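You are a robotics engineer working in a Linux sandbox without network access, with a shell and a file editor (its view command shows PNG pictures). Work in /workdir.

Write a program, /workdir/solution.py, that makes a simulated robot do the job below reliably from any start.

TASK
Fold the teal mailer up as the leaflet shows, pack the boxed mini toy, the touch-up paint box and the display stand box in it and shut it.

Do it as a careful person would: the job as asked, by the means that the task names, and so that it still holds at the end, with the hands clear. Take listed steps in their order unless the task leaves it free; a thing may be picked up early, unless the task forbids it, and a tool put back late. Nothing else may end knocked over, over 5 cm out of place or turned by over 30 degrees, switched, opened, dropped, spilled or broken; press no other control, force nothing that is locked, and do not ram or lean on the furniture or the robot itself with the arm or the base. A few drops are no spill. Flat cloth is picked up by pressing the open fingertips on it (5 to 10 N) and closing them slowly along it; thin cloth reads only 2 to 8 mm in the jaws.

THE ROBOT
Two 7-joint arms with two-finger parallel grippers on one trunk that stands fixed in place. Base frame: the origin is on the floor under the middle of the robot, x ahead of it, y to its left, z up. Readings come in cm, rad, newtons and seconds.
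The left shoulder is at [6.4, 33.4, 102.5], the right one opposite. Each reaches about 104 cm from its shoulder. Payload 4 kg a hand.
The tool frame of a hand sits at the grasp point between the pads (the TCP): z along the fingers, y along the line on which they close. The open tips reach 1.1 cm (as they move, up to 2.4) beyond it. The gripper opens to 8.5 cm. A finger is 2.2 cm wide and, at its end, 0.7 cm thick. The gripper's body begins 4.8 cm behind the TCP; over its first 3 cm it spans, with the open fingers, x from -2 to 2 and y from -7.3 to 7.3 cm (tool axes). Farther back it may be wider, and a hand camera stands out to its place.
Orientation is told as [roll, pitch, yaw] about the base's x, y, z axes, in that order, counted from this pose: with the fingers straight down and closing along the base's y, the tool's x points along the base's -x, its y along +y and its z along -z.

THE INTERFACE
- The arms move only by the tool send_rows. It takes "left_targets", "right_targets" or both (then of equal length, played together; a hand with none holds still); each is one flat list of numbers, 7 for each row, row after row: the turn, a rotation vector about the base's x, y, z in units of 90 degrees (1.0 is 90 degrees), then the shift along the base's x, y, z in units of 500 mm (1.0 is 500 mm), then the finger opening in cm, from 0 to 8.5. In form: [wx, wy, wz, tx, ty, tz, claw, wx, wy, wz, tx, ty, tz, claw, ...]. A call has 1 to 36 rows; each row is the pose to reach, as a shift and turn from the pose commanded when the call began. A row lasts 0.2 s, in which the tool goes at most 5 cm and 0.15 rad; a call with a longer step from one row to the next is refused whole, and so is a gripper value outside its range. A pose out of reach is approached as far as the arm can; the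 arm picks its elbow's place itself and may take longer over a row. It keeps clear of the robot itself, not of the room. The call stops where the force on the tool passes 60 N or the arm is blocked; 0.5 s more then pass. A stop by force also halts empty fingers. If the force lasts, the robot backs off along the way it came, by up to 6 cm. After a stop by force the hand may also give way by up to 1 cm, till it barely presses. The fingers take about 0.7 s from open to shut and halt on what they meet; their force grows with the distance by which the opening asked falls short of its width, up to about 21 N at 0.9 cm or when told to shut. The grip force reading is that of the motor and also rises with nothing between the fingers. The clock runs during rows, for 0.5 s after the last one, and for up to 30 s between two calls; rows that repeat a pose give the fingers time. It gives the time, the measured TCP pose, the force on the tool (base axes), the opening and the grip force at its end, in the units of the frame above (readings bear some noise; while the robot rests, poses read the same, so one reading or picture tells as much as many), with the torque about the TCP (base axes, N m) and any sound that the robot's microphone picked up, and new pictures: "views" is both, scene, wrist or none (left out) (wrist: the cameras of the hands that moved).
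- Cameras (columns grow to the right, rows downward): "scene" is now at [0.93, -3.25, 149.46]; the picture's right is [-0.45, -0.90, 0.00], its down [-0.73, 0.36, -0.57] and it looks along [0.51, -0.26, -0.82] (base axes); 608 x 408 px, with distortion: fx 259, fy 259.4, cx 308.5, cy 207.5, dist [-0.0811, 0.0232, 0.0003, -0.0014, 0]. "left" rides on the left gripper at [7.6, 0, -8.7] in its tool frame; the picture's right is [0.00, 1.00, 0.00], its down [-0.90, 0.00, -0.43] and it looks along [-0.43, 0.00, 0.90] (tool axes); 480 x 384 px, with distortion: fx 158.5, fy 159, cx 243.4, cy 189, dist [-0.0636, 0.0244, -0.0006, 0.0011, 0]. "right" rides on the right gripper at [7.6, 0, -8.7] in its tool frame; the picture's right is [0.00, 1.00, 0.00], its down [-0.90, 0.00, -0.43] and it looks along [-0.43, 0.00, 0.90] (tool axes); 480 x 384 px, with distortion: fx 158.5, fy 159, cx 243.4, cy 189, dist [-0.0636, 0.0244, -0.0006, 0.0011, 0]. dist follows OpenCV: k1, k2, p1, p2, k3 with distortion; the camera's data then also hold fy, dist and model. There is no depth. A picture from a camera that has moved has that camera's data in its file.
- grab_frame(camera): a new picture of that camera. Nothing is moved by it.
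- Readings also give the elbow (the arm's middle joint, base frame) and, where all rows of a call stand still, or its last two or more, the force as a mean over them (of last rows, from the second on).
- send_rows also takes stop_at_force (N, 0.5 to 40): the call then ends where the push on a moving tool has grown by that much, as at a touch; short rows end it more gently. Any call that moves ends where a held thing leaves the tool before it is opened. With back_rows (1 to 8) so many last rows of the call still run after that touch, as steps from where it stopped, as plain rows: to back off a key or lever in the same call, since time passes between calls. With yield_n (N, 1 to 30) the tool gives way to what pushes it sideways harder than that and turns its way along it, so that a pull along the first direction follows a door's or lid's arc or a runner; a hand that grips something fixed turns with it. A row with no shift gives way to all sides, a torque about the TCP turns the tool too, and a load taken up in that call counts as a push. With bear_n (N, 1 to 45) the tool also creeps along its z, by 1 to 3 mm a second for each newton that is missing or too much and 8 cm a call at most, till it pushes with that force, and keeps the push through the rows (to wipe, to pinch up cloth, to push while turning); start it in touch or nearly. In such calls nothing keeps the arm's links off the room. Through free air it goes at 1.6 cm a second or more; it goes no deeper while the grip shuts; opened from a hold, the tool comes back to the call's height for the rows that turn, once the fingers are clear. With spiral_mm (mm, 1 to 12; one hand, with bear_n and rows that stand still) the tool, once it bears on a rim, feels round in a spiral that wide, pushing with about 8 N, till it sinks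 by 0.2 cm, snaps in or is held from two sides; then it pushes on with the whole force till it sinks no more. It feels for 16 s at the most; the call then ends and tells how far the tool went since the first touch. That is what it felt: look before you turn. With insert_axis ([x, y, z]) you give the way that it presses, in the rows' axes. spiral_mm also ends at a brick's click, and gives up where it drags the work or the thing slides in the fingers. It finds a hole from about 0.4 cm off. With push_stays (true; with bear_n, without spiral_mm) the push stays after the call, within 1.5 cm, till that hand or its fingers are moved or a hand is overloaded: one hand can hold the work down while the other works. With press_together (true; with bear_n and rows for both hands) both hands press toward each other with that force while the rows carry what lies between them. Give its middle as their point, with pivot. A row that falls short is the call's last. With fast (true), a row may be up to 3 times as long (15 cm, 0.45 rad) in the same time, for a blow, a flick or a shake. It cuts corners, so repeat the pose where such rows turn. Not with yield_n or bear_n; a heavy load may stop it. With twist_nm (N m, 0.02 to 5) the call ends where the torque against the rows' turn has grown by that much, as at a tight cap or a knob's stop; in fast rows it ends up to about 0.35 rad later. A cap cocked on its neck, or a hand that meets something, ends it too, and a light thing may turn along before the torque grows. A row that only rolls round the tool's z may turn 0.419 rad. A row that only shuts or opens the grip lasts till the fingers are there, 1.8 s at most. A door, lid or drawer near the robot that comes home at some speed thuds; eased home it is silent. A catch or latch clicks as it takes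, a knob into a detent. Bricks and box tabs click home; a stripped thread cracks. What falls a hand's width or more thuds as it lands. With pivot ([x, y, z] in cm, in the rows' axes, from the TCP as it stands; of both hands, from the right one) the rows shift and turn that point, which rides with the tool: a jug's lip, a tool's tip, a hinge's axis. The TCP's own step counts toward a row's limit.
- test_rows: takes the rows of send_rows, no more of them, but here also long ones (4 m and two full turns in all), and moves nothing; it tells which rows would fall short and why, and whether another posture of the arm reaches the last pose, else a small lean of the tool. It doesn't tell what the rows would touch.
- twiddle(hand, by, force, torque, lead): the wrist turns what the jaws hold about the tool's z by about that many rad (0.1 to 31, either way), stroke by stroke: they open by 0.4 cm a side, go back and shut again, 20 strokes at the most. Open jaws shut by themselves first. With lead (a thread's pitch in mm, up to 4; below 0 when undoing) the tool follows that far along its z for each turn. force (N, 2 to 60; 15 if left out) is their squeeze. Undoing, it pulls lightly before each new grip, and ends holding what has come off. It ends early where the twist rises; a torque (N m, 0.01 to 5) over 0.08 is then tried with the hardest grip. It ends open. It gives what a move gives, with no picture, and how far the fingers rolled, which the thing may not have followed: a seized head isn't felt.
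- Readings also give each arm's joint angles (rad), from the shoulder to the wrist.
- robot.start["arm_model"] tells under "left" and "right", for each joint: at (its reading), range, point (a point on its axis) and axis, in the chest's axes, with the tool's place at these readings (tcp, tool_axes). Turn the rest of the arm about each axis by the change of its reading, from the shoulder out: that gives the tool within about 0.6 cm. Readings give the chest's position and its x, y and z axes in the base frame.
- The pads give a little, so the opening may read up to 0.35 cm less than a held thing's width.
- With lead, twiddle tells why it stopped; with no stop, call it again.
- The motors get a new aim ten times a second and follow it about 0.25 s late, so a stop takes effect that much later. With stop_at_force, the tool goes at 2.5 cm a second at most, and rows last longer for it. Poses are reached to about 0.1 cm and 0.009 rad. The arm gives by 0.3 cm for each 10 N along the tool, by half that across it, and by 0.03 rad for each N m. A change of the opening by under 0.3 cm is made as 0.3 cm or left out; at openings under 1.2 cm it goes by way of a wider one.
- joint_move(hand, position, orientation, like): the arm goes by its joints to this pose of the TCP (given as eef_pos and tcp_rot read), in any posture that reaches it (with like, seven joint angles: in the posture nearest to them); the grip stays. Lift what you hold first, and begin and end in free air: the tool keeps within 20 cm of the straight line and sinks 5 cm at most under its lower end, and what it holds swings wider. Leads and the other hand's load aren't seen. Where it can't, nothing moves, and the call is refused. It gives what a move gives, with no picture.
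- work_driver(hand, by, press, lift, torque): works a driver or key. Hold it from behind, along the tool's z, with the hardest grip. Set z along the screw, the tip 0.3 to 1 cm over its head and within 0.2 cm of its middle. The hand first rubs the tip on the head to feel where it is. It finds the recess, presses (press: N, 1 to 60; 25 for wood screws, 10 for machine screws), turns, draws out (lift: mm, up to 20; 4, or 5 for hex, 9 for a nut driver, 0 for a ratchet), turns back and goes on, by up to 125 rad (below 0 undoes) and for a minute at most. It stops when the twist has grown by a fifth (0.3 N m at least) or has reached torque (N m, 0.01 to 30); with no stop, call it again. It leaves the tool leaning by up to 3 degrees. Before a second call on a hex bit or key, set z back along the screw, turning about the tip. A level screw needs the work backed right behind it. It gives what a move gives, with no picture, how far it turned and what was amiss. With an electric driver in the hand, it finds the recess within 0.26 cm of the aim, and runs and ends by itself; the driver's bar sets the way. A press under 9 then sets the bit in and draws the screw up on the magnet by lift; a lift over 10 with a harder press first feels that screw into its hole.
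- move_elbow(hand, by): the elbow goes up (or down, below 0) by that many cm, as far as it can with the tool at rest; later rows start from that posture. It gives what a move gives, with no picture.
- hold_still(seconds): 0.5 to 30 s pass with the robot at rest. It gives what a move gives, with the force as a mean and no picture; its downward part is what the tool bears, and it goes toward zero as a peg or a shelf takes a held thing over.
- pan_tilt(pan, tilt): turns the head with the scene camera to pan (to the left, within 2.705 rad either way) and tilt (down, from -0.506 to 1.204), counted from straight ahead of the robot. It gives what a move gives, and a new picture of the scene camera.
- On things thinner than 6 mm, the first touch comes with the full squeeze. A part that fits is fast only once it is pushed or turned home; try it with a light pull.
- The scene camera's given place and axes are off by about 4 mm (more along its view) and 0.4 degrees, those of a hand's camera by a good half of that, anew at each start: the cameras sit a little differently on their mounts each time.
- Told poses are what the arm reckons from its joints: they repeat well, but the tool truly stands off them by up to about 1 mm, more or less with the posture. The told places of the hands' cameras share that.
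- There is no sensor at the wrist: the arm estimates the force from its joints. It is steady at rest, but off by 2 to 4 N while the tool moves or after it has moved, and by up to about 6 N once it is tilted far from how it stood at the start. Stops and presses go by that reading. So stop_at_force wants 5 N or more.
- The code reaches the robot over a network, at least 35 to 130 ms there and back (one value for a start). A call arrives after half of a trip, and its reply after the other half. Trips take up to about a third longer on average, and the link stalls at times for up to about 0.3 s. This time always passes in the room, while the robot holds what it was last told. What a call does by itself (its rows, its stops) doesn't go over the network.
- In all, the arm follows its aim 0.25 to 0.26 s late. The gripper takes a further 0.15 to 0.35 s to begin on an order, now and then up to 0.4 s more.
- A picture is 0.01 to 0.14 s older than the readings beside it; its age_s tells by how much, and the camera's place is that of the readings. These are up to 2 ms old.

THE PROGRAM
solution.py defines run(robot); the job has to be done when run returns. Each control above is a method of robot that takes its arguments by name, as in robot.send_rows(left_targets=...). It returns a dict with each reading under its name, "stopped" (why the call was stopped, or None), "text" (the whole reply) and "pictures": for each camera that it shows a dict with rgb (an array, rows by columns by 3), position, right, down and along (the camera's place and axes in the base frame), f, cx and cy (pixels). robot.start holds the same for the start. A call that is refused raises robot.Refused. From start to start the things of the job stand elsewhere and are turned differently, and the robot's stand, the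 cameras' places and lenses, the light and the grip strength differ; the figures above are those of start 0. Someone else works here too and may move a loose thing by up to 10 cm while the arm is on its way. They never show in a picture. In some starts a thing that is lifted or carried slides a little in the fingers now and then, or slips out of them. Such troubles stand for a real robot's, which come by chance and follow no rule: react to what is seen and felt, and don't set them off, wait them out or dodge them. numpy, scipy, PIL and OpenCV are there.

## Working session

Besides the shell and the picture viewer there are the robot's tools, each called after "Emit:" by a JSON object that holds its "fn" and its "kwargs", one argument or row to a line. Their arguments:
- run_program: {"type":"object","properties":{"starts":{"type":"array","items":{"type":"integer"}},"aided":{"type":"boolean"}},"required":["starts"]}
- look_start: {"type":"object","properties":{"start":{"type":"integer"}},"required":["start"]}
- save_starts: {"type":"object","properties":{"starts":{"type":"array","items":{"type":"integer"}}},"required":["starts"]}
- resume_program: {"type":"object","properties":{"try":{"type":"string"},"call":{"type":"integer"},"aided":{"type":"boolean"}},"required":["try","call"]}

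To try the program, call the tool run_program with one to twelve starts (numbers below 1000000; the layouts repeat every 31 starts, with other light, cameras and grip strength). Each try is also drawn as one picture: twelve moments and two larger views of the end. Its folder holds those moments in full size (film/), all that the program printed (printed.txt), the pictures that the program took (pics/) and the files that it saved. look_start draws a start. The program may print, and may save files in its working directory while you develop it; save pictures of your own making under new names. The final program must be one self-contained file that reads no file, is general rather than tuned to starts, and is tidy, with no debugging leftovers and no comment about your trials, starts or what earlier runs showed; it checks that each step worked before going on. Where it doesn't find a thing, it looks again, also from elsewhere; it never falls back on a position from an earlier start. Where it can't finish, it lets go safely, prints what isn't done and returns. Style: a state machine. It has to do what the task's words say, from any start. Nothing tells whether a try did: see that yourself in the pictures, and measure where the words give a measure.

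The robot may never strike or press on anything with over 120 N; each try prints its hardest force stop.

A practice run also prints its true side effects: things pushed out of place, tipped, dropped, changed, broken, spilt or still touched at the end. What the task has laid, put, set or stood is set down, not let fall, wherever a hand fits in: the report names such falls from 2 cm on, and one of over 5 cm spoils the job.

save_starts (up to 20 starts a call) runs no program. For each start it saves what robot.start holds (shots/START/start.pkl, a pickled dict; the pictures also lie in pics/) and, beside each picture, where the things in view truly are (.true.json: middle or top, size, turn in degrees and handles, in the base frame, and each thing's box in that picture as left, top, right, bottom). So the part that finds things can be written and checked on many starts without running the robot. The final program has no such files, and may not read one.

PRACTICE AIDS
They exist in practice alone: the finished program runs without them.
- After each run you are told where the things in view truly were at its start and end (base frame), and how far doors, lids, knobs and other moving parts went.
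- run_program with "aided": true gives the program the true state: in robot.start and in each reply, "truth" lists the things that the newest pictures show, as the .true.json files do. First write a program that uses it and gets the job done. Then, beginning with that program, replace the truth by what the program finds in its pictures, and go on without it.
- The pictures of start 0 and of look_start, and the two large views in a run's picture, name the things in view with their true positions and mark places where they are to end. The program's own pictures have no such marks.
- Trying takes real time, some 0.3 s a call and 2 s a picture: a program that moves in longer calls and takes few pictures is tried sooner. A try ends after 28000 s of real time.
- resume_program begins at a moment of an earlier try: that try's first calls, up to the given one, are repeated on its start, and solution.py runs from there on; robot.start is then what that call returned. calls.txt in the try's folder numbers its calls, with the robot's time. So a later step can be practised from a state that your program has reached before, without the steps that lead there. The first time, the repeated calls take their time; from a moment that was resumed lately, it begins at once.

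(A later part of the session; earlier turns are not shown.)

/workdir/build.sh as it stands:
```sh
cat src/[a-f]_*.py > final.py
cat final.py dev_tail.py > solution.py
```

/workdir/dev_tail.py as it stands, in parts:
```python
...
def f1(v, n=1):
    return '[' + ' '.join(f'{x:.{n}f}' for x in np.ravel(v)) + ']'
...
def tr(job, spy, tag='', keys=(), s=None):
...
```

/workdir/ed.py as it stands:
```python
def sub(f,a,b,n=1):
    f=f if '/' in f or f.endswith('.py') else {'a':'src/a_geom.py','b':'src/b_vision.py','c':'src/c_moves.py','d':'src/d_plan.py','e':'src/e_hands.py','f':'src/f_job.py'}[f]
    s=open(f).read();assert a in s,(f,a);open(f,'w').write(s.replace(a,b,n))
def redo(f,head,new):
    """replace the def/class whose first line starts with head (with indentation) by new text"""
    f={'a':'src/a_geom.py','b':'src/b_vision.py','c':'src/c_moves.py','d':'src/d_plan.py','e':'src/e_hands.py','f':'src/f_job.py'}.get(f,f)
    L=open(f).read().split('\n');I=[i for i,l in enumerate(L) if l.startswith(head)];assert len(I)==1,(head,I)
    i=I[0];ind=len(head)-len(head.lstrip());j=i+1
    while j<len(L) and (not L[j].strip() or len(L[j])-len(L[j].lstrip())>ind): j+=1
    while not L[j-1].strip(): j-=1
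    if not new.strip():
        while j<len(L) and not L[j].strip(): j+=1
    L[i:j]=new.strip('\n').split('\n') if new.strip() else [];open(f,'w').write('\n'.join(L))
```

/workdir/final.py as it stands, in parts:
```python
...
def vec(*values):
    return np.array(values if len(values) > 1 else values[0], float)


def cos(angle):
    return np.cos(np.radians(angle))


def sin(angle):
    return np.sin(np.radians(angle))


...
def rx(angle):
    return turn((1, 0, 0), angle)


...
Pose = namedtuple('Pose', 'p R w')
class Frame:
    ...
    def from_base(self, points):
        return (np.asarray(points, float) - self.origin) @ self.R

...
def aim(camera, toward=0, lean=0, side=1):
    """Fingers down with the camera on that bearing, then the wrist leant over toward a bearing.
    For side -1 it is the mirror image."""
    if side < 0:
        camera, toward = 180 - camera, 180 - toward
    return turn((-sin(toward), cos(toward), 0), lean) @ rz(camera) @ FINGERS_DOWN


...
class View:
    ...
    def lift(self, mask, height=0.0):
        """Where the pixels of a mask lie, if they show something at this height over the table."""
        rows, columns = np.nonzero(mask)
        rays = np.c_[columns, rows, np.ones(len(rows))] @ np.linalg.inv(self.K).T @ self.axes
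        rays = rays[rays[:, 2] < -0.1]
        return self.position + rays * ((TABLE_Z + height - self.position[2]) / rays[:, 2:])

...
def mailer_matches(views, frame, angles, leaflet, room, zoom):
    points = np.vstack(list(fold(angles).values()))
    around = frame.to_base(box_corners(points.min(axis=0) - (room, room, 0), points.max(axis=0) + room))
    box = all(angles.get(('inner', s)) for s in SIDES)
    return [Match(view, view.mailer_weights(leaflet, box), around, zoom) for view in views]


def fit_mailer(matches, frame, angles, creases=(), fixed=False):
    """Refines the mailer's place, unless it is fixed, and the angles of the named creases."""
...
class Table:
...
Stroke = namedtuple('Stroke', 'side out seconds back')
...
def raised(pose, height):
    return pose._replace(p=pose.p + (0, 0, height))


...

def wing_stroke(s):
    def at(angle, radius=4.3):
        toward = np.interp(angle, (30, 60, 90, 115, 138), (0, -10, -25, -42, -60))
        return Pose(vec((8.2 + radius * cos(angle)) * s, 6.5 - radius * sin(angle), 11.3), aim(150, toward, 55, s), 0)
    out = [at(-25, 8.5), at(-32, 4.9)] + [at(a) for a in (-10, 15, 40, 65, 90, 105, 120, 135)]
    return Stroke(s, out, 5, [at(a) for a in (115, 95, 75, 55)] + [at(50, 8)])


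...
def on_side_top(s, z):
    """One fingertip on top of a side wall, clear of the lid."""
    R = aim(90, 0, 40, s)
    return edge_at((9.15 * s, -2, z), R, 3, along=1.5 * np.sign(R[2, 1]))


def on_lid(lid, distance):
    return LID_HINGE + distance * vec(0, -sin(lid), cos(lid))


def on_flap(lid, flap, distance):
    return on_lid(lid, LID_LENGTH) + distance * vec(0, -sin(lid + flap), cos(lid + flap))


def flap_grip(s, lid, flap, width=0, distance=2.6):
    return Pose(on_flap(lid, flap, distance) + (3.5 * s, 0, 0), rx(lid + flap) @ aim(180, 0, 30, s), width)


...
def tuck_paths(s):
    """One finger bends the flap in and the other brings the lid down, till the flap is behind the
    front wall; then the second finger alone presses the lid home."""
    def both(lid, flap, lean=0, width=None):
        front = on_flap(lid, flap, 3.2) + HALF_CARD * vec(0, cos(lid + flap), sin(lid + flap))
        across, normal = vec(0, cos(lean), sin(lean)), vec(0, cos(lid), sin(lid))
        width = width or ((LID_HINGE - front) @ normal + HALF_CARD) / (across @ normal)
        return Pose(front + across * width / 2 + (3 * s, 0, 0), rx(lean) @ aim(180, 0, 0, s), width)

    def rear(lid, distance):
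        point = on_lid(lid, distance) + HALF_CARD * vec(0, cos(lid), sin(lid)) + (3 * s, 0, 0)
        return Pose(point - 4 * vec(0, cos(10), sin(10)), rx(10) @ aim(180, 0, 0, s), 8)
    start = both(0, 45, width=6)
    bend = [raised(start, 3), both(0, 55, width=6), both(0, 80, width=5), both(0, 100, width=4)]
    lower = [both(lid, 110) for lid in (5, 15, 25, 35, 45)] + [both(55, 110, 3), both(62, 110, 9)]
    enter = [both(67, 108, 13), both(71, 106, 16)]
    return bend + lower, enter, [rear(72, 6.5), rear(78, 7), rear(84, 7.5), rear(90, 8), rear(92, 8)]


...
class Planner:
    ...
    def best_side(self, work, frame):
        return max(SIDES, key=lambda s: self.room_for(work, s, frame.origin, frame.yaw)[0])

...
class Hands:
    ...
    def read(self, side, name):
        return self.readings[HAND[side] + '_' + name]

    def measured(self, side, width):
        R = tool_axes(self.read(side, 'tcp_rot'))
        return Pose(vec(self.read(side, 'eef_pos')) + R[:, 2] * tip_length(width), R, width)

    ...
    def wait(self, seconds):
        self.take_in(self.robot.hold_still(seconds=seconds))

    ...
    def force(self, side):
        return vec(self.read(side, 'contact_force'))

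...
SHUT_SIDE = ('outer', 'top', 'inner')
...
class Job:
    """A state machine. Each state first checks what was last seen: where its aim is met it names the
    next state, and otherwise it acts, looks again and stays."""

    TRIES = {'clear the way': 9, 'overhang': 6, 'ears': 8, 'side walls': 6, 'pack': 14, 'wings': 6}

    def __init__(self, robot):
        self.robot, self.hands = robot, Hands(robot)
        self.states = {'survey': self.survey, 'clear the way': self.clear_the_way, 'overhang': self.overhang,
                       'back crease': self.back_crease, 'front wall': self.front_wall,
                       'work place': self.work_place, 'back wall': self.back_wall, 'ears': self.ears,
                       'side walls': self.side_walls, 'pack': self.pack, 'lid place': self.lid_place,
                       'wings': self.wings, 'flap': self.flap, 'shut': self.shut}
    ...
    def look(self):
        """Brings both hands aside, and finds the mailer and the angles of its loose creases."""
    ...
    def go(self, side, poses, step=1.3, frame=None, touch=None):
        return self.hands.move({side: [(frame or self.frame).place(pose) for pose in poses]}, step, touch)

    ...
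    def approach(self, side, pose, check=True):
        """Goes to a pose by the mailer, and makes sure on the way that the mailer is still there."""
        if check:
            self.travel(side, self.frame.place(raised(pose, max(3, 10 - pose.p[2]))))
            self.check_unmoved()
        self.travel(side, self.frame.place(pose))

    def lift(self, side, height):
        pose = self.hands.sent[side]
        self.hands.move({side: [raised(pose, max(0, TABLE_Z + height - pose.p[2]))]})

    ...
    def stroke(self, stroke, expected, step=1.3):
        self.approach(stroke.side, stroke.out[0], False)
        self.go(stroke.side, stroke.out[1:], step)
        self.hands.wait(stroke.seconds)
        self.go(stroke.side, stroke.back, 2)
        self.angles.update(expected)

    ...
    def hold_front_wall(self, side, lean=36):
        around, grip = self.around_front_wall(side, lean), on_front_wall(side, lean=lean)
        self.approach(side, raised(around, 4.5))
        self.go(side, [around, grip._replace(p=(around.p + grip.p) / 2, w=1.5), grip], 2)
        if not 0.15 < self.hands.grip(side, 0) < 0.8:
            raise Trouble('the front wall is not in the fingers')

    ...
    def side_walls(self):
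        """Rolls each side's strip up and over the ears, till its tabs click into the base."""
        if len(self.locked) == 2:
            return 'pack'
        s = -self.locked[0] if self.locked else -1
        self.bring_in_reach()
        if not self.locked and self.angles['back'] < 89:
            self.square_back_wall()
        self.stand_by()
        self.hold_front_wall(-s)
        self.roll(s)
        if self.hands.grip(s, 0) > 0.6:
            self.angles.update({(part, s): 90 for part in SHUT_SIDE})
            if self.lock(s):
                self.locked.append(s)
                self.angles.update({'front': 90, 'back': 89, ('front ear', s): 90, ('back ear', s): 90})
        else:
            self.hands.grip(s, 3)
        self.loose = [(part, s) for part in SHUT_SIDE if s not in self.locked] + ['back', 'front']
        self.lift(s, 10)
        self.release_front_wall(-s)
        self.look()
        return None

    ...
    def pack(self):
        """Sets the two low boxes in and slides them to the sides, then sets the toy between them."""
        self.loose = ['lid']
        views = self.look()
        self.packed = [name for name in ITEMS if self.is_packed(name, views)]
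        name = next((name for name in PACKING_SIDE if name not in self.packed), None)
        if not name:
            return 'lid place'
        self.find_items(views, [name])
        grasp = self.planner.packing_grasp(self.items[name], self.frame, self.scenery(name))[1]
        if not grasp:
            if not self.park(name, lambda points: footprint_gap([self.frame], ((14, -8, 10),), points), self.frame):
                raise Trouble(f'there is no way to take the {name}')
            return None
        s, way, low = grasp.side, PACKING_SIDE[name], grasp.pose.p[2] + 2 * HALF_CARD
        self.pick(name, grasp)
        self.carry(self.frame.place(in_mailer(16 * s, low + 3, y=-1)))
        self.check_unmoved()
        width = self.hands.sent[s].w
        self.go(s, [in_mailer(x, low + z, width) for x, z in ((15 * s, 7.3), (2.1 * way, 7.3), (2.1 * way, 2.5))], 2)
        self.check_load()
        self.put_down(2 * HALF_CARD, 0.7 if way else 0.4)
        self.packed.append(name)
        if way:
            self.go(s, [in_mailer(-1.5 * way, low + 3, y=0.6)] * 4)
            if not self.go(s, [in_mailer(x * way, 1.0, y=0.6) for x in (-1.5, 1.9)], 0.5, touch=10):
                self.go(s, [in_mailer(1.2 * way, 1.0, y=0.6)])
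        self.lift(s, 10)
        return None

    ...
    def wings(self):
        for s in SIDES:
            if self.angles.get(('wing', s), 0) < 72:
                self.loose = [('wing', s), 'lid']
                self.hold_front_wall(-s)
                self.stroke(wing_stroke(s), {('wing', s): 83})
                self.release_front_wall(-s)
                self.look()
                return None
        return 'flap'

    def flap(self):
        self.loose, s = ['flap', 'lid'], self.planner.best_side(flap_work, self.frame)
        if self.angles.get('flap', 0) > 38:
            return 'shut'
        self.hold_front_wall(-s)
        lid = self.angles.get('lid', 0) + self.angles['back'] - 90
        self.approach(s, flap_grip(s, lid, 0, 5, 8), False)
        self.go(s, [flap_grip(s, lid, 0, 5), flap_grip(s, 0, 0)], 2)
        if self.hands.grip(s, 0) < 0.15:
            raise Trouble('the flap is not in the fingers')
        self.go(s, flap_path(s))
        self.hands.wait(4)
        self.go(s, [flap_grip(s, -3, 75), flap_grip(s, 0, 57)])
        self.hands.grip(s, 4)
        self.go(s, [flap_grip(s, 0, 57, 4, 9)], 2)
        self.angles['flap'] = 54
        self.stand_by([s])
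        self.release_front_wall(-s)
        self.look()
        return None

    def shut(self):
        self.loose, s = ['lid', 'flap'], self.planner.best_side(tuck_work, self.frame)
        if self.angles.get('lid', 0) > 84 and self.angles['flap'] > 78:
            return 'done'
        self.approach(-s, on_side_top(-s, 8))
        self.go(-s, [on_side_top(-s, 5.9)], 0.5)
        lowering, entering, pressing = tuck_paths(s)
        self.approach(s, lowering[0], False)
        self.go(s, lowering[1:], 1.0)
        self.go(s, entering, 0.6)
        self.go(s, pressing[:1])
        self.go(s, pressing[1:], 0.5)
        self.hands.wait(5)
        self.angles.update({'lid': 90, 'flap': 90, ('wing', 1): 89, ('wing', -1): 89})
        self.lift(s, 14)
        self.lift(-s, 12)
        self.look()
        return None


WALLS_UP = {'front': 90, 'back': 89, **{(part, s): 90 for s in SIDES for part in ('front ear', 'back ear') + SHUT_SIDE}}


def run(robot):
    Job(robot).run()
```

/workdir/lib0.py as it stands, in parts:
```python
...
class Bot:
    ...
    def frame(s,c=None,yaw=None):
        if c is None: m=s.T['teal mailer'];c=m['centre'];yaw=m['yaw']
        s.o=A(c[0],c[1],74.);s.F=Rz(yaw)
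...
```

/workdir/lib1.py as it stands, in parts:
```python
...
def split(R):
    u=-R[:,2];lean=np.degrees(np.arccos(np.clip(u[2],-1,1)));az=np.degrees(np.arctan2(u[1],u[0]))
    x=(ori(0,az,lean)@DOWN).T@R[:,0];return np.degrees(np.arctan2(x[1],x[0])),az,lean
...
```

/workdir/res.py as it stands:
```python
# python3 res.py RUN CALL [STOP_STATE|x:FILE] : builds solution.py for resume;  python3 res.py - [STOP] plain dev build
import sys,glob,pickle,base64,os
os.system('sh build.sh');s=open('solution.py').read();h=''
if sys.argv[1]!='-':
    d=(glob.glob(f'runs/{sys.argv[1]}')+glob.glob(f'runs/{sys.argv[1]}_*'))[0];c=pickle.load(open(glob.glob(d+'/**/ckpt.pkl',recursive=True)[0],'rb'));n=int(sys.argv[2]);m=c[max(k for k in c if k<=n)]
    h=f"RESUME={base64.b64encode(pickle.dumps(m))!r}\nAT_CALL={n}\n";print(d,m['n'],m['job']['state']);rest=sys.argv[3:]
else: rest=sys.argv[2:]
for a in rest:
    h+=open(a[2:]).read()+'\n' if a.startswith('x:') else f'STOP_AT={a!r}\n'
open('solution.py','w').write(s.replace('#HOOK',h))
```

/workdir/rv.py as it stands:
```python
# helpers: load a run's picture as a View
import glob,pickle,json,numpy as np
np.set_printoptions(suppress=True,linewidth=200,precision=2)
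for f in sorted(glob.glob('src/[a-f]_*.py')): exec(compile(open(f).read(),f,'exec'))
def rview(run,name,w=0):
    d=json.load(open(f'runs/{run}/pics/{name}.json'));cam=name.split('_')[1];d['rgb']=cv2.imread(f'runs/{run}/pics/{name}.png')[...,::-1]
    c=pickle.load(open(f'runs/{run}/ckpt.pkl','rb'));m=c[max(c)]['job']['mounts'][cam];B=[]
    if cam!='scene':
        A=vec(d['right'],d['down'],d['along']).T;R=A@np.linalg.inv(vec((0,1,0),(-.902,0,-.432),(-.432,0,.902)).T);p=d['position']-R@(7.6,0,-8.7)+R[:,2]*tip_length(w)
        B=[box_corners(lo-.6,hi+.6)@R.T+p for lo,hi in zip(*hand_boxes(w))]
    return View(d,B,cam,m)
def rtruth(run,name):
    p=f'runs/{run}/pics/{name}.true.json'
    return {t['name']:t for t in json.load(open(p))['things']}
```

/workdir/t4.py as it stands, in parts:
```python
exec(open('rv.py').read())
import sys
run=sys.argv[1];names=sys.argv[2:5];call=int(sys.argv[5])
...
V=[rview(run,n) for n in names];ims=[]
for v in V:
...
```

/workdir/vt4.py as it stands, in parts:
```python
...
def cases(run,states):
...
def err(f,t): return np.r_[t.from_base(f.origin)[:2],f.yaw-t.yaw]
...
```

Emit:
{"fn": "resume_program", "kwargs": {
  "try": "runs/049_start18",
  "call": 412,
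  "aided": true
}}

```text
start 18: the program ran to its end; ended at 970 s after 31 calls; force stops 0; side effects: mailer lid is still touched; mailer right roll is still touched; picture: runs/050_start18/film.png
truly, at the start (base frame, cm): teal mailer middle [58.9, -0.2, 74.1], turned -26.0 degrees; boxed mini toy middle [48.3, 26.0, 75.3], turned 23.0 degrees; teal mailer inside top [59.1, 0.1, 74.3], turned -26.0 degrees; touch-up paint box middle [85.6, 6.9, 74.9], turned -122.0 degrees; display stand box middle [82.0, 0.5, 74.8], turned -121.0 degrees; teal mailer left lid wing middle [57.4, 21.0, 74.1], turned to 0.0 degrees (shut 90.0, open 0.0); teal mailer front wall middle [54.9, -8.6, 74.1], turned to 0.0 degrees (shut 90.0, open 0.0); teal mailer left back ear middle [52.3, 13.1, 74.1], turned to 0.0 degrees (shut 90.0, open 0.0); teal mailer right front ear middle [65.6, -13.6, 74.1], turned to -0.0 degrees (shut 90.0, open 0.0); teal mailer left front ear middle [44.4, -3.4, 74.1], turned to -0.0 degrees (shut 90.0, open 0.0); teal mailer left inner wall middle [41.4, 8.1, 74.1], turned to 0.0 degrees (shut 90.0, open 0.0); teal mailer left wall top middle [44.5, 6.7, 74.1], turned to 0.0 degrees (shut 90.0, open 0.0); teal mailer left outer wall middle [47.7, 5.2, 74.1], turned to 0.0 degrees (shut 90.0, open 0.0); teal mailer lid middle [66.9, 16.4, 74.1], turned to -0.0 degrees (shut 90.0, open 0.0); teal mailer right outer wall middle [70.2, -5.6, 74.1], turned to 0.0 degrees (shut 90.0, open 0.0); teal mailer back wall middle [63.0, 8.2, 74.1], turned to -0.0 degrees (shut 90.0, open 0.0)
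truly, at the end (base frame, cm): teal mailer middle [56.7, 8.9, 74.1], turned -79.0 degrees; boxed mini toy middle [57.6, 8.9, 75.6], turned -78.0 degrees; teal mailer inside top [57.1, 8.9, 74.3], turned -79.0 degrees; touch-up paint box middle [56.5, 13.7, 75.2], turned -80.0 degrees; display stand box middle [58.8, 4.1, 75.1], turned -71.0 degrees; teal mailer right wall top middle [58.4, 0.0, 80.4], turned to 91.4 degrees (shut 90.0, open 0.0); teal mailer tuck flap middle [51.0, 7.8, 79.5], turned to 98.3 degrees (shut 90.0, open 0.0); teal mailer right lid wing middle [57.9, 0.7, 79.1], turned to 88.5 degrees (shut 90.0, open 0.0); teal mailer right outer wall middle [58.4, -0.3, 77.3], turned to 89.6 degrees (shut 90.0, open 0.0); teal mailer right inner wall middle [58.3, 0.3, 77.3], turned to 88.3 degrees (shut 90.0, open 0.0); teal mailer lid middle [56.8, 8.9, 81.4], turned to 79.8 degrees (shut 90.0, open 0.0); teal mailer right front ear middle [55.0, -0.6, 77.2], turned to 89.6 degrees (shut 90.0, open 0.0); teal mailer front wall middle [50.6, 7.7, 77.3], turned to 89.6 degrees (shut 90.0, open 0.0); teal mailer left lid wing middle [54.8, 16.9, 79.1], turned to 88.8 degrees (shut 90.0, open 0.0); teal mailer left wall top middle [55.0, 17.7, 80.4], turned to 94.4 degrees (shut 90.0, open 0.0); teal mailer left outer wall middle [55.0, 18.0, 77.3], turned to 89.6 degrees (shut 90.0, open 0.0)
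truly, parts that move: teal mailer left lid wing turns from 90 (shut) to 0 (open) degrees: 0 at the start, -1.2 to 144.1 on the way, 88.8 at the end; teal mailer front wall turns from 90 (shut) to 0 (open) degrees: 0 at the start, 0 to 144.8 on the way, 89.6 at the end; teal mailer left back ear turns from 90 (shut) to 0 (open) degrees: 0 at the start, -72.3 to 144.1 on the way, 89.5 at the end; teal mailer right front ear turns from 90 (shut) to 0 (open) degrees: -0 at the start, -23.5 to 146.7 on the way, 89.6 at the end; teal mailer left front ear turns from 90 (shut) to 0 (open) degrees: -0 at the start, -23.5 to 150.4 on the way, 89.5 at the end; teal mailer left inner wall turns from 90 (shut) to 0 (open) degrees: 0 at the start, 0 to 106.7 on the way, 84.9 at the end; teal mailer left wall top turns from 90 (shut) to 0 (open) degrees: 0 at the start, -0.4 to 94.9 on the way, 94.4 at the end; teal mailer left outer wall turns from 90 (shut) to 0 (open) degrees: 0 at the start, 0 to 90 on the way, 89.6 at the end
start    415 d[-0.1 -0.5]-0.9 lid=nan flap=51.6 wR=81.9 wL=84.0 front=nan
      F [2 -0 -1] [-0 -2 -2] w0.00/0.00 [0.0 0.0 0.0]
hold     420 d[-0.1 -0.5]-0.9 lid=0.2 flap=51.6 wR=81.9 wL=84.0 front=90.0
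      F [2 -1 -1] [-1 -2 6] w0.00/0.00 [-0.0 -0.0 -0.0]
bent     423 d[-0.2 -0.5]0.1 lid=5.8 flap=88.3 wR=81.9 wL=84.0 front=90.0
      F [-1 -2 8] [-1 -1 6] w4.09/4.00 [-0.0 -0.1 0.4]
l25      425 d[-0.2 -0.5]0.1 lid=19.1 flap=112.4 wR=81.9 wL=84.0 front=90.0
      F [0 -1 4] [-1 -1 6] w3.60/3.50 [0.0 -0.1 0.3]
low0     427 d[-0.2 -0.6]0.1 lid=27.0 flap=116.9 wR=83.7 wL=84.0 front=90.0
      F [-0 2 3] [-0 -2 6] w4.72/3.88 [-0.0 -0.1 0.2]
low1     429 d[-0.2 -0.6]0.1 lid=36.2 flap=116.3 wR=87.5 wL=86.4 front=90.0
      F [-2 -1 6] [-1 -1 6] w4.65/4.49 [0.0 0.0 0.4]
low2     431 d[-0.2 -0.6]0.1 lid=46.4 flap=118.9 wR=88.4 wL=87.9 front=90.0
      F [-1 -1 7] [-1 -2 6] w5.25/5.16 [0.0 0.0 0.3]
low3     433 d[-0.2 -0.6]0.1 lid=54.9 flap=121.0 wR=88.4 wL=88.1 front=90.0
      F [0 0 7] [-1 -1 6] w5.21/5.28 [0.0 0.0 0.2]
ent0     435 d[-0.2 -0.6]0.1 lid=57.8 flap=110.4 wR=88.4 wL=88.1 front=90.0
      F [-1 -4 3] [-0 -2 6] w6.47/5.46 [0.1 -0.1 0.0]
ent1     437 d[-0.2 -0.6]0.1 lid=63.7 flap=119.8 wR=88.4 wL=88.2 front=90.0
      F [-1 1 6] [-1 -1 6] w5.63/5.64 [0.0 0.1 0.2]
pr0      439 d[-0.2 -0.6]0.1 lid=63.3 flap=104.2 wR=88.3 wL=88.2 front=89.7
      F [-0 1 6] [-0 -2 6] w8.12/8.00 [-0.0 0.1 0.3]
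pr1      441 d[-0.2 -0.9]2.1 lid=70.2 flap=102.9 wR=88.4 wL=88.6 front=89.6
      F [0 3 4] [-1 -1 6] w8.12/8.00 [-0.0 0.2 0.2]
pr2      443 d[-0.3 -0.9]2.1 lid=79.8 flap=98.3 wR=88.5 wL=88.8 front=89.6
      F [-0 2 4] [-1 -1 6] w8.12/8.00 [-0.0 0.0 0.1]
```

```bash
cd /workdir && cat > t5.py <<'E'
exec(open('vt4.py').read().split("if __name__")[0])
for run in sys.argv[1:]:
    for st,n,V,fr,j,true,l in cases(run,['side walls','flap']):
        if len(j['locked'])<2: continue
        o=[]
        for loose in (['lid',('wing',1),('wing',-1)],['lid']):
            if st=='flap': loose=loose+['flap']
            ang=dict(j['angles'],front=90,back=89)
            M=mailer_matches(V,fr,ang,j['table'][1]['leaflet'],9,2);f,a=fr,ang
            for _ in range(2): f,a=fit_mailer(M,f,a,loose)
            o+=[err(f,true),[round(a[k]) for k in loose]]
        print(run[4:],st,err(fr,true),'->',*o,re.findall(r'w[RL]=0/\S+',l))
E
OMP_NUM_THREADS=1 python3 t5.py 049_start{18,16,17,15,10,7,4}; python3 t4.py 049_start16 $(python3 - <<'E'
exec(open('vt4.py').read().split("if __name__")[0])
run='049_start16';G=[int(l.split()[0]) for l in open(f'runs/{run}/calls.txt') if 'grab_frame' in l];P=sorted((f[:-4] for f in os.listdir(f'runs/{run}/pics') if f.endswith('.png') and not f.startswith('000')),key=lambda f:int(f.split('_')[0]));p=dict(zip(G,P));print(p[266],p[267],p[268],268)
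E
) >/dev/null
```

```text
start18 side walls [0.08 0.7  1.7 ] -> [0.07 0.61 0.56] [4, -5, 4] [0.08 0.63 1.52] [4] []
start18 flap [0.09 0.5  0.9 ] -> [0.1  0.42 0.62] [4, 90, 85, 62] [0.1  0.42 0.59] [4, 61] []
start16 side walls [-0.03  0.7   2.4 ] -> [-0.02  0.37  0.19] [3, -32, 5] [-0.04  0.56  2.37] [4] ['wR=0/-32']
start16 flap [ 0.   0.6 -0.3] -> [ 0.01  0.46 -0.18] [4, 84, 91, 52] [ 0.01  0.42 -0.02] [4, 55] []
start17 side walls [-0.   0.1  1.1] -> [0.01 0.22 0.92] [3, 1, 3] [-0.02  0.17  1.09] [2] []
start17 flap [0.2 0.3 0.1] -> [ 0.14  0.44 -0.34] [4, 81, 85, 68] [ 0.14  0.45 -0.25] [4, 60] []
start15 side walls [-0.11  0.3   1.1 ] -> [-0.07  0.5   0.5 ] [3, 3, 13] [-0.13  0.34  0.87] [3] ['wL=0/10']
start15 flap [-0.1  0.4 -0.1] -> [-0.13  0.47  0.26] [3, 87, 99, 61] [-0.12  0.5   0.07] [3, 53] []
start10 side walls [ 0.1  0.2 -0.3] -> [ 0.11  0.28 -0.04] [2, 3, 0] [ 0.1   0.26 -0.03] [2] []
start10 flap [0.1 0.1 0.2] -> [0.11 0.09 0.21] [2, 89, 85, 48] [0.13 0.14 0.36] [2, 48] []
start7 side walls [0.1 0.2 1. ] -> [0.1  0.27 0.84] [3, 2, 3] [0.08 0.22 0.98] [3] []
start7 flap [0.1 0.3 0.6] -> [0.08 0.32 0.46] [3, 85, 90, 55] [0.09 0.27 0.58] [2, 54] []
start4 side walls [-0.1  0.1  1.3] -> [-0.06  0.12  1.14] [2, 2, 7] [-0.06  0.07  1.3 ] [2] ['wL=0/10']
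start4 flap [-0.1  0.1 -0.2] -> [-0.09  0.15  0.03] [2, 86, 90, 48] [-0.09  0.14  0.02] [2, 48] []
```

View /workdir/v.png

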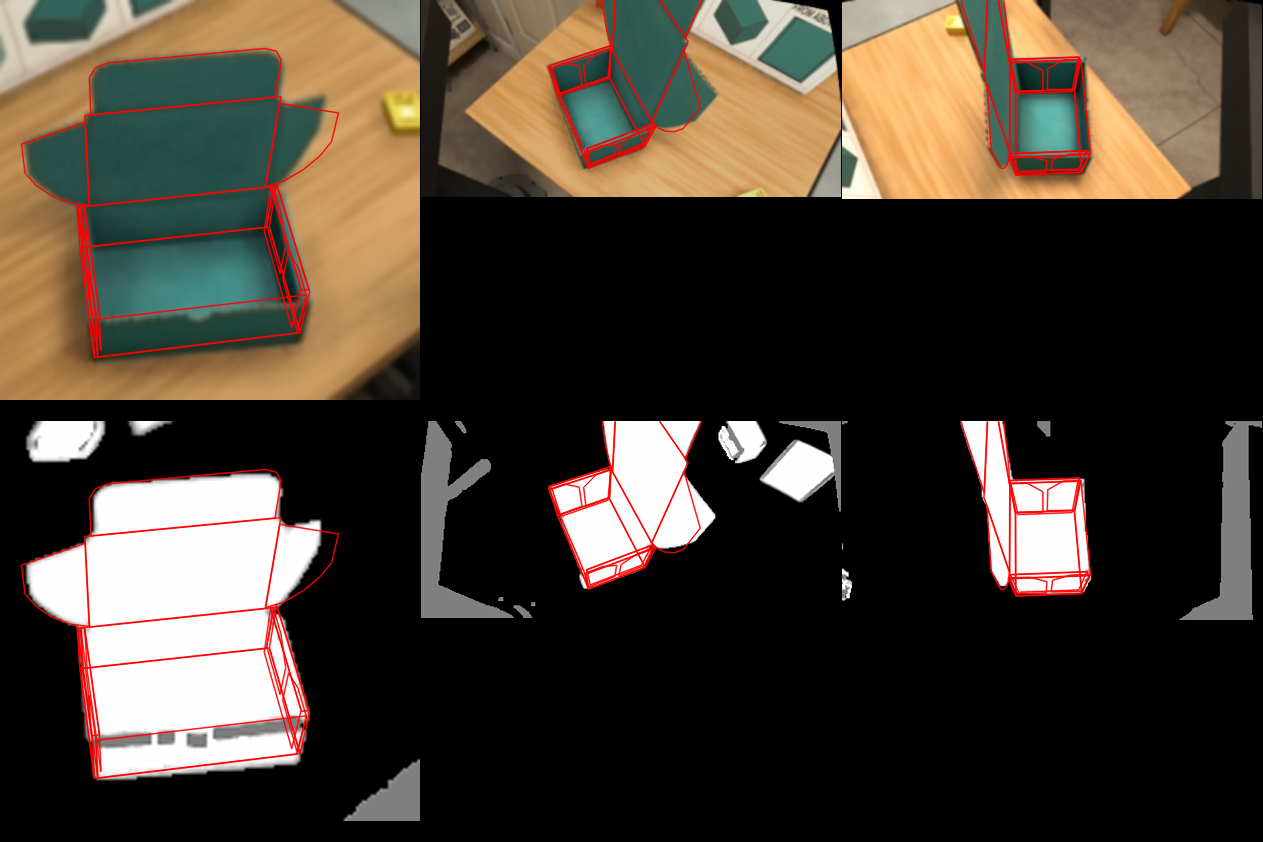

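```bash
cd /workdir && cat > t5.py <<'E'
exec(open('vt4.py').read().split("if __name__")[0])
for run in sys.argv[1:]:
    for st,n,V,fr,j,true,l in cases(run,['side walls','flap']):
        if len(j['locked'])<2: continue
        o=[]
        for loose,lid in (([('wing',1),('wing',-1)],0),([('wing',1),('wing',-1)],1)):
            if st=='flap': loose=loose+['flap']
            ang=dict(j['angles'],front=90,back=89,lid=lid)
            M=mailer_matches(V,fr,ang,j['table'][1]['leaflet'],9,2);f,a=fr,ang
            for _ in range(2): f,a=fit_mailer(M,f,a,loose)
            o+=[err(f,true),[round(a[k]) for k in loose]]
        print(run[4:],st,err(fr,true),'->',*o,re.findall(r'w[RL]=0/\S+',l))
E
OMP_NUM_THREADS=1 python3 t5.py 049_start{18,16,17,15,10,7,4}
```

```text
start18 side walls [0.08 0.7  1.7 ] -> [ 0.08 -0.16  1.52] [-5, 0] [0.06 0.01 1.31] [-5, 1] []
start18 flap [0.09 0.5  0.9 ] -> [ 0.06 -0.05  1.11] [89, 88, 64] [0.06 0.08 1.19] [88, 87, 66] []
start16 side walls [-0.03  0.7   2.4 ] -> [ 0.04 -0.19  1.15] [-32, 2] [ 0.03 -0.03  1.12] [-31, 1] ['wR=0/-32']
start16 flap [ 0.   0.6 -0.3] -> [ 0.01 -0.08  0.13] [85, 92, 58] [0.01 0.05 0.11] [82, 91, 62] []
start17 side walls [-0.   0.1  1.1] -> [ 0.01 -0.14  1.89] [4, 1] [ 0.03 -0.02  1.76] [3, 1] []
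start17 flap [0.2 0.3 0.1] -> [ 0.19 -0.06  0.37] [83, 86, 67] [0.2  0.05 0.32] [86, 85, 62] []
start15 side walls [-0.11  0.3   1.1 ] -> [-0.07 -0.1   1.45] [3, 10] [-0.07  0.1   1.41] [4, 11] ['wL=0/10']
start15 flap [-0.1  0.4 -0.1] -> [-0.12  0.05  0.77] [87, 98, 63] [-0.12  0.15  0.27] [87, 98, 63] []
start10 side walls [ 0.1  0.2 -0.3] -> [ 0.11 -0.02 -1.  ] [0, 0] [ 0.1   0.16 -0.49] [0, 0] []
start10 flap [0.1 0.1 0.2] -> [ 0.12 -0.01  0.26] [87, 86, 54] [0.14 0.09 0.62] [87, 86, 52] []
start7 side walls [0.1 0.2 1. ] -> [ 0.16 -0.19  2.46] [5, -1] [ 0.13 -0.03  2.25] [5, 0] []
start7 flap [0.1 0.3 0.6] -> [ 0.11 -0.04  0.96] [85, 92, 60] [0.13 0.07 0.87] [87, 93, 58] []
start4 side walls [-0.1  0.1  1.3] -> [-0.02 -0.22  2.47] [4, 2] [-0.03 -0.02  1.91] [4, 3] ['wL=0/10']
start4 flap [-0.1  0.1 -0.2] -> [-0.06 -0.17  0.02] [87, 90, 52] [-0.06 -0.03 -0.07] [87, 89, 50] []
```

```bash
cd /workdir && python3 - <<'E'
from ed import *
sub('c','''    enter = [both(67, 108, 13), both(71, 106, 16)]
    return bend + lower, enter, [rear(72, 6.5), rear(78, 7), rear(84, 7.5), rear(90, 8), rear(92, 8)]
''','''    enter = [both(67, 108, 13), both(71, 106, 16), level(-5.4, 9, 5.7), level(-5.7, 2, 6)]
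    return bend + lower, enter, [level(-8, 2, 8), rear(86, 7.7), rear(90, 8), rear(92, 8)]


def lid_stroke(s, start, flap):
    """Gets under the flap of a lid that is half shut and stands it up again."""
    def at(lid, x=6, below=1.2):
        point = on_flap(lid, flap, 3.3) - below * vec(0, cos(lid + flap), sin(lid + flap))
        return Pose(point + (x * s, 0, 0), aim(180, 0, 50, s), 0)
    first = min(start + 10, 66)
    out = [at(first, 12)] + [at(lid) for lid in np.linspace(first, -25, 8)]
    return Stroke(s, out, 5, [at(-5), at(15, 6, 2), at(15, 13, 2)])
''')
sub('c','''    def rear(lid, distance):
''','''    def level(y, lean, width):
        return Pose(vec(3 * s, y, 7.05) + width / 2 * vec(0, cos(lean), sin(lean)), rx(lean) @ aim(180, 0, 0, s), width)

    def rear(lid, distance):
''')
sub('c','def wing_stroke(s):','def wing_stroke(s, start=0):')
sub('c','out = [at(-25, 8.5), at(-32, 4.9)] + [at(a) for a in (-10, 15, 40, 65, 90, 105, 120, 135)]','''behind = min(-32, start - 22)
    out = [at(behind + 7, 8.5), at(behind, 4.9)] + [at(a) for a in (-10, 15, 40, 65, 90, 105, 120, 135)]''')
redo('f','    def shut(self):','''
    def shut(self):
        self.loose, s = ['lid', 'flap'], self.planner.best_side(tuck_work, self.frame)
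        lid, flap = self.angles.get('lid', 0), self.angles['flap']
        if lid > 84 and flap > 78:
            return 'done'
        self.approach(-s, on_side_top(-s, 8))
        self.go(-s, [on_side_top(-s, 5.7)], 0.5)
        if lid < 20:
            self.tuck(s)
        elif lid > 72 and flap > 85:
            self.approach(s, raised(tuck_paths(s)[2][0], 3), False)
            self.press_lid(s)
        else:
            self.stroke(lid_stroke(s, lid, flap), {'lid': 5})
        self.lift(s, 14)
        self.lift(-s, 12)
        self.look()
        return None

    def tuck(self, s):
        lowering, entering, _ = tuck_paths(s)
        self.approach(s, lowering[0], False)
        self.go(s, lowering[1:], 1.0)
        self.go(s, entering, 0.4)
        self.press_lid(s)

    def press_lid(self, s):
        self.go(s, tuck_paths(s)[2], 0.5)
        self.hands.wait(5)
        self.angles.update({'lid': 90, 'flap': 90, ('wing', 1): 89, ('wing', -1): 89})
''')
sub('f',"'pack': 14, 'wings': 6}","'pack': 14, 'wings': 6, 'shut': 7}")
sub('f',"""        self.loose, s = ['flap', 'lid'], self.planner.best_side(flap_work, self.frame)""","""        self.loose, s = ['flap'], self.planner.best_side(flap_work, self.frame)""")
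sub('f',"""        lid = self.angles.get('lid', 0) + self.angles['back'] - 90
        self.approach(s, flap_grip(s, lid, 0, 5, 8), False)
        self.go(s, [flap_grip(s, lid, 0, 5), flap_grip(s, 0, 0)], 2)""","""        self.approach(s, flap_grip(s, 0, 0, 5, 8), False)
        self.go(s, [flap_grip(s, 0, 0, 5), flap_grip(s, 0, 0)], 2)""")
sub('f',"""                self.loose = [('wing', s), 'lid']
                self.hold_front_wall(-s)
                self.stroke(wing_stroke(s), {('wing', s): 83})""","""                self.hold_front_wall(-s)
                self.stroke(wing_stroke(s, self.angles.get(('wing', s), 0)), {('wing', s): 83})""")
sub('f',"        self.loose = ['lid']\n        views","        views")
sub('f',"""self.angles.update({'front': 90, 'back': 89, ('front ear', s): 90, ('back ear', s): 90})""","""self.angles.update({'front': 90, 'back': 90, ('front ear', s): 90, ('back ear', s): 90})""")
sub('f',"""        self.loose = [(part, s) for part in SHUT_SIDE if s not in self.locked] + ['back', 'front']""","""        self.loose = [('wing', 1), ('wing', -1)] if s in self.locked else [(part, s) for part in SHUT_SIDE] + ['back', 'front']""")
E
cat > x1.py <<'E'
def experiment(job,spy):
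    K=['lid','flap',('wing',1),('wing',-1),'front']
    s=job.planner.best_side(tuck_work,job.frame);h=job.hands
    def T(tag):
        tr(job,spy,tag,K);print('      F',f1(h.force(s)@job.frame.R,0),f1(h.force(-s)@job.frame.R,0),'w%.2f/%.2f'%(h.read(s,'gripper_width'),h.sent[s].w),f1(job.frame.from_base(h.measured(s,h.sent[s].w).p)-job.frame.from_base(h.sent[s].p)))
    job.approach(-s, on_side_top(-s, 8))
    job.go(-s, [on_side_top(-s, 5.7)], 0.5);T('hold')
    lowering, entering, pressing = tuck_paths(s)
    job.approach(s, lowering[0], False)
    job.go(s, lowering[1:], 1.0);T('low')
    job.go(s, entering[:2], .4);T('ent1')
    for i,p in enumerate(entering[2:]): job.go(s,[p],.4);T('ent%d'%(i+2))
    for i,p in enumerate(pressing): job.go(s,[p],.5);T('pr%d'%i)
E
python3 res.py 049_start18 412 x:x1.py
```

```text
runs/049_start18 412 flap
```

Emit:
{"fn": "resume_program", "kwargs": {
  "try": "runs/049_start18",
  "call": 412,
  "aided": true
}}

```text
start 18: the program ran to its end; ended at 966 s after 22 calls; force stops 0; side effects: mailer lid is still touched; mailer right roll is still touched; picture: runs/051_start18/film.png
truly, at the start (base frame, cm): teal mailer middle [58.9, -0.2, 74.1], turned -26.0 degrees; boxed mini toy middle [48.3, 26.0, 75.3], turned 23.0 degrees; teal mailer inside top [59.1, 0.1, 74.3], turned -26.0 degrees; touch-up paint box middle [85.6, 6.9, 74.9], turned -122.0 degrees; display stand box middle [82.0, 0.5, 74.8], turned -121.0 degrees; teal mailer left lid wing middle [57.4, 21.0, 74.1], turned to 0.0 degrees (shut 90.0, open 0.0); teal mailer front wall middle [54.9, -8.6, 74.1], turned to 0.0 degrees (shut 90.0, open 0.0); teal mailer left back ear middle [52.3, 13.1, 74.1], turned to 0.0 degrees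 (shut 90.0, open 0.0); teal mailer right front ear middle [65.6, -13.6, 74.1], turned to -0.0 degrees (shut 90.0, open 0.0); teal mailer left front ear middle [44.4, -3.4, 74.1], turned to -0.0 degrees (shut 90.0, open 0.0); teal mailer left inner wall middle [41.4, 8.1, 74.1], turned to 0.0 degrees (shut 90.0, open 0.0); teal mailer left wall top middle [44.5, 6.7, 74.1], turned to 0.0 degrees (shut 90.0, open 0.0); teal mailer left outer wall middle [47.7, 5.2, 74.1], turned to 0.0 degrees (shut 90.0, open 0.0); teal mailer lid middle [66.9, 16.4, 74.1], turned to -0.0 degrees (shut 90.0, open 0.0); teal mailer right outer wall middle [70.2, -5.6, 74.1], turned to 0.0 degrees (shut 90.0, open 0.0); teal mailer back wall middle [63.0, 8.2, 74.1], turned to -0.0 degrees (shut 90.0, open 0.0)
truly, at the end (base frame, cm): teal mailer middle [57.1, 8.8, 74.1], turned -81.0 degrees; boxed mini toy middle [58.0, 8.8, 75.6], turned -80.0 degrees; teal mailer inside top [57.5, 8.9, 74.3], turned -81.0 degrees; touch-up paint box middle [57.0, 13.7, 75.2], turned -82.0 degrees; display stand box middle [59.0, 4.0, 75.1], turned -73.0 degrees; teal mailer right wall top middle [58.5, 0.0, 80.4], turned to 93.9 degrees (shut 90.0, open 0.0); teal mailer tuck flap middle [51.2, 7.9, 77.4], turned to 89.5 degrees (shut 90.0, open 0.0); teal mailer front wall middle [50.9, 7.8, 77.3], turned to 89.1 degrees (shut 90.0, open 0.0); teal mailer right outer wall middle [58.5, -0.4, 77.3], turned to 90.3 degrees (shut 90.0, open 0.0); teal mailer right lid wing middle [58.3, 0.6, 78.0], turned to 88.1 degrees (shut 90.0, open 0.0); teal mailer right inner wall middle [58.4, 0.3, 77.3], turned to 86.4 degrees (shut 90.0, open 0.0); teal mailer right front ear middle [55.1, -0.6, 77.2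], turned to 89.8 degrees (shut 90.0, open 0.0); teal mailer lid middle [57.1, 8.8, 80.3], turned to 90.2 degrees (shut 90.0, open 0.0); teal mailer left lid wing middle [55.8, 16.9, 78.0], turned to 89.0 degrees (shut 90.0, open 0.0); teal mailer left wall top middle [55.7, 17.7, 80.4], turned to 94.3 degrees (shut 90.0, open 0.0); teal mailer left inner wall middle [55.7, 17.3, 77.3], turned to 85.0 degrees (shut 90.0, open 0.0)
truly, parts that move: teal mailer left lid wing turns from 90 (shut) to 0 (open) degrees: 0 at the start, 0 to 89 on the way, 89 at the end; teal mailer front wall turns from 90 (shut) to 0 (open) degrees: 0 at the start, 0 to 90 on the way, 89.1 at the end; teal mailer left back ear turns from 90 (shut) to 0 (open) degrees: 0 at the start, 0 to 0 on the way, 0 at the end; teal mailer right front ear turns from 90 (shut) to 0 (open) degrees: -0 at the start, -0 to 90 on the way, 89.8 at the end; teal mailer left front ear turns from 90 (shut) to 0 (open) degrees: -0 at the start, -0 to 89.5 on the way, 89.5 at the end; teal mailer left inner wall turns from 90 (shut) to 0 (open) degrees: 0 at the start, 0 to 85 on the way, 85 at the end; teal mailer left wall top turns from 90 (shut) to 0 (open) degrees: 0 at the start, 0 to 94.4 on the way, 94.3 at the end; teal mailer left outer wall turns from 90 (shut) to 0 (open) degrees: 0 at the start, 0 to 89.6 on the way, 89.6 at the end
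hold     417 d[-0.2 -0.5]0.1 lid=0.2 flap=51.6 wR=81.9 wL=84.0 front=90.0
      F [2 -0 -1] [1 -2 11] w0.00/0.00 [-0.0 -0.0 0.0]
low      420 d[-0.2 -0.5]0.1 lid=54.7 flap=117.4 wR=88.8 wL=88.2 front=90.0
      F [1 -1 7] [1 -2 10] w5.39/5.28 [0.0 -0.1 0.3]
ent1     422 d[-0.2 -0.5]0.1 lid=65.1 flap=114.2 wR=88.7 wL=88.4 front=90.0
      F [-1 -1 6] [1 -2 10] w5.81/5.64 [0.0 -0.1 0.2]
ent2     424 d[-0.2 -0.5]-0.9 lid=71.1 flap=112.5 wR=88.5 wL=88.6 front=90.0
      F [-2 -5 8] [1 -2 10] w5.84/5.70 [0.0 -0.1 0.3]
ent3     426 d[-0.1 -0.4]-0.9 lid=78.0 flap=103.7 wR=88.3 wL=88.7 front=90.0
      F [-2 -5 8] [0 -1 9] w6.12/6.00 [0.0 -0.1 0.4]
pr0      428 d[-0.1 -0.4]-0.9 lid=79.9 flap=98.1 wR=88.3 wL=88.8 front=90.0
      F [0 1 3] [0 -1 9] w8.12/8.00 [-0.1 0.0 0.1]
pr1      430 d[-0.2 -0.5]0.1 lid=82.7 flap=96.2 wR=88.2 wL=88.9 front=89.8
      F [0 2 4] [-0 -1 9] w8.12/8.00 [0.0 0.1 0.1]
pr2      432 d[-0.2 -0.5]0.1 lid=87.0 flap=92.5 wR=88.2 wL=88.9 front=89.2
      F [0 1 5] [0 -1 9] w8.12/8.00 [0.0 0.1 0.2]
pr3      434 d[-0.2 -0.5]0.1 lid=90.2 flap=89.5 wR=88.1 wL=89.0 front=89.1
      F [1 1 4] [0 -1 9] w8.12/8.00 [-0.0 -0.1 0.1]
```

```bash
cd /workdir && cat > x1.py <<'E'
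GO_ON=True
def experiment(job,spy):
    K=['lid','flap',('wing',1),('wing',-1),'front']
    s=job.planner.best_side(tuck_work,job.frame);h=job.hands
    job.angles.update(back=90,front=90,lid=0);job.loose=['flap'];job.look()
    job.approach(-s, on_side_top(-s, 8))
    job.go(-s, [on_side_top(-s, 5.7)], 0.5)
    P=[Pose(on_lid(l,8)+.2*vec(0,cos(l),sin(l))+(3*s,0,0),aim(180,0,0,s),0) for l in (-15,10,30,50,70,86)]
    job.approach(s,raised(P[0],8),False);job.go(s,P,1);h.wait(5);tr(job,spy,'pressed',K)
    job.angles.update({'lid': 90, 'flap': 90, ('wing', 1): 89, ('wing', -1): 89});job.loose=['lid','flap'];job.state='shut'
    job.lift(s,14);job.lift(-s,12);job.look();tr(job,spy,'after',K)
E
python3 res.py 049_start18 412 x:x1.py
```

```text
runs/049_start18 412 flap
```

Emit:
{"fn": "resume_program", "kwargs": {
  "try": "runs/049_start18",
  "call": 412,
  "aided": true
}}

```text
start 18: the program ran to its end; ended at 1282 s after 152 calls; force stops 0; side effects: none; picture: runs/052_start18/film.png
truly, at the start (base frame, cm): teal mailer middle [58.9, -0.2, 74.1], turned -26.0 degrees; boxed mini toy middle [48.3, 26.0, 75.3], turned 23.0 degrees; teal mailer inside top [59.1, 0.1, 74.3], turned -26.0 degrees; touch-up paint box middle [85.6, 6.9, 74.9], turned -122.0 degrees; display stand box middle [82.0, 0.5, 74.8], turned -121.0 degrees; teal mailer left lid wing middle [57.4, 21.0, 74.1], turned to 0.0 degrees (shut 90.0, open 0.0); teal mailer front wall middle [54.9, -8.6, 74.1], turned to 0.0 degrees (shut 90.0, open 0.0); teal mailer left back ear middle [52.3, 13.1, 74.1], turned to 0.0 degrees (shut 90.0, open 0.0); teal mailer right front ear middle [65.6, -13.6, 74.1], turned to -0.0 degrees (shut 90.0, open 0.0); teal mailer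 left front ear middle [44.4, -3.4, 74.1], turned to -0.0 degrees (shut 90.0, open 0.0); teal mailer left inner wall middle [41.4, 8.1, 74.1], turned to 0.0 degrees (shut 90.0, open 0.0); teal mailer left wall top middle [44.5, 6.7, 74.1], turned to 0.0 degrees (shut 90.0, open 0.0); teal mailer left outer wall middle [47.7, 5.2, 74.1], turned to 0.0 degrees (shut 90.0, open 0.0); teal mailer lid middle [66.9, 16.4, 74.1], turned to -0.0 degrees (shut 90.0, open 0.0); teal mailer right outer wall middle [70.2, -5.6, 74.1], turned to 0.0 degrees (shut 90.0, open 0.0); teal mailer back wall middle [63.0, 8.2, 74.1], turned to -0.0 degrees (shut 90.0, open 0.0)
truly, at the end (base frame, cm): teal mailer middle [52.2, 11.5, 74.1], turned -65.0 degrees; boxed mini toy middle [53.0, 11.7, 75.6], turned -62.0 degrees; teal mailer inside top [52.6, 11.7, 74.3], turned -65.0 degrees; touch-up paint box middle [50.7, 16.1, 75.2], turned -65.0 degrees; display stand box middle [55.5, 7.4, 75.1], turned -56.0 degrees; teal mailer left lid wing middle [52.4, 20.9, 86.6], turned to 83.9 degrees (shut 90.0, open 0.0); teal mailer left wall top middle [48.4, 19.7, 80.4], turned to 94.3 degrees (shut 90.0, open 0.0); teal mailer right lid wing middle [59.6, 5.5, 86.6], turned to 82.2 degrees (shut 90.0, open 0.0); teal mailer right wall top middle [56.0, 3.3, 80.4], turned to 91.7 degrees (shut 90.0, open 0.0); teal mailer left outer wall middle [48.3, 20.0, 77.3], turned to 89.6 degrees (shut 90.0, open 0.0); teal mailer left inner wall middle [48.6, 19.4, 77.3], turned to 85.1 degrees (shut 90.0, open 0.0); teal mailer right outer wall middle [56.1, 3.0, 77.3], turned to 89.6 degrees (shut 90.0, open 0.0); teal mailer right inner wall middle [55.8, 3.7, 77.3], turned to 87.7 degrees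 (shut 90.0, open 0.0); teal mailer tuck flap middle [56.7, 13.6, 94.6], turned to 40.7 degrees (shut 90.0, open 0.0); teal mailer right back ear middle [59.1, 4.8, 77.2], turned to 89.5 degrees (shut 90.0, open 0.0); teal mailer lid middle [58.1, 14.3, 86.4], turned to -1.5 degrees (shut 90.0, open 0.0)
truly, parts that move: teal mailer left lid wing turns from 90 (shut) to 0 (open) degrees: 0 at the start, 0 to 88.5 on the way, 83.9 at the end; teal mailer front wall turns from 90 (shut) to 0 (open) degrees: 0 at the start, 0 to 90.3 on the way, 90.3 at the end; teal mailer left back ear turns from 90 (shut) to 0 (open) degrees: 0 at the start, 0 to 0 on the way, 0 at the end; teal mailer right front ear turns from 90 (shut) to 0 (open) degrees: -0 at the start, -0 to 90 on the way, 89.5 at the end; teal mailer left front ear turns from 90 (shut) to 0 (open) degrees: -0 at the start, -0 to 89.5 on the way, 89.5 at the end; teal mailer left inner wall turns from 90 (shut) to 0 (open) degrees: 0 at the start, 0 to 85.1 on the way, 85.1 at the end; teal mailer left wall top turns from 90 (shut) to 0 (open) degrees: 0 at the start, 0 to 94.9 on the way, 94.3 at the end; teal mailer left outer wall turns from 90 (shut) to 0 (open) degrees: 0 at the start, 0 to 89.6 on the way, 89.6 at the end
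pressed  425 d[-0.6 -4.3]22.2 lid=75.9 flap=50.8 wR=88.4 wL=88.4 front=90.0
after    434 d[-0.0 -0.0]-0.3 lid=45.0 flap=50.8 wR=87.9 wL=87.9 front=90.0
shut: a hand fell short of its goal
recovering: a hand fell short of its goal
shut: a hand fell short of its goal
shut: a hand fell short of its goal
shut: a hand fell short of its goal
shut: a hand fell short of its goal
shut: a hand fell short of its goal
Not done: shut
```

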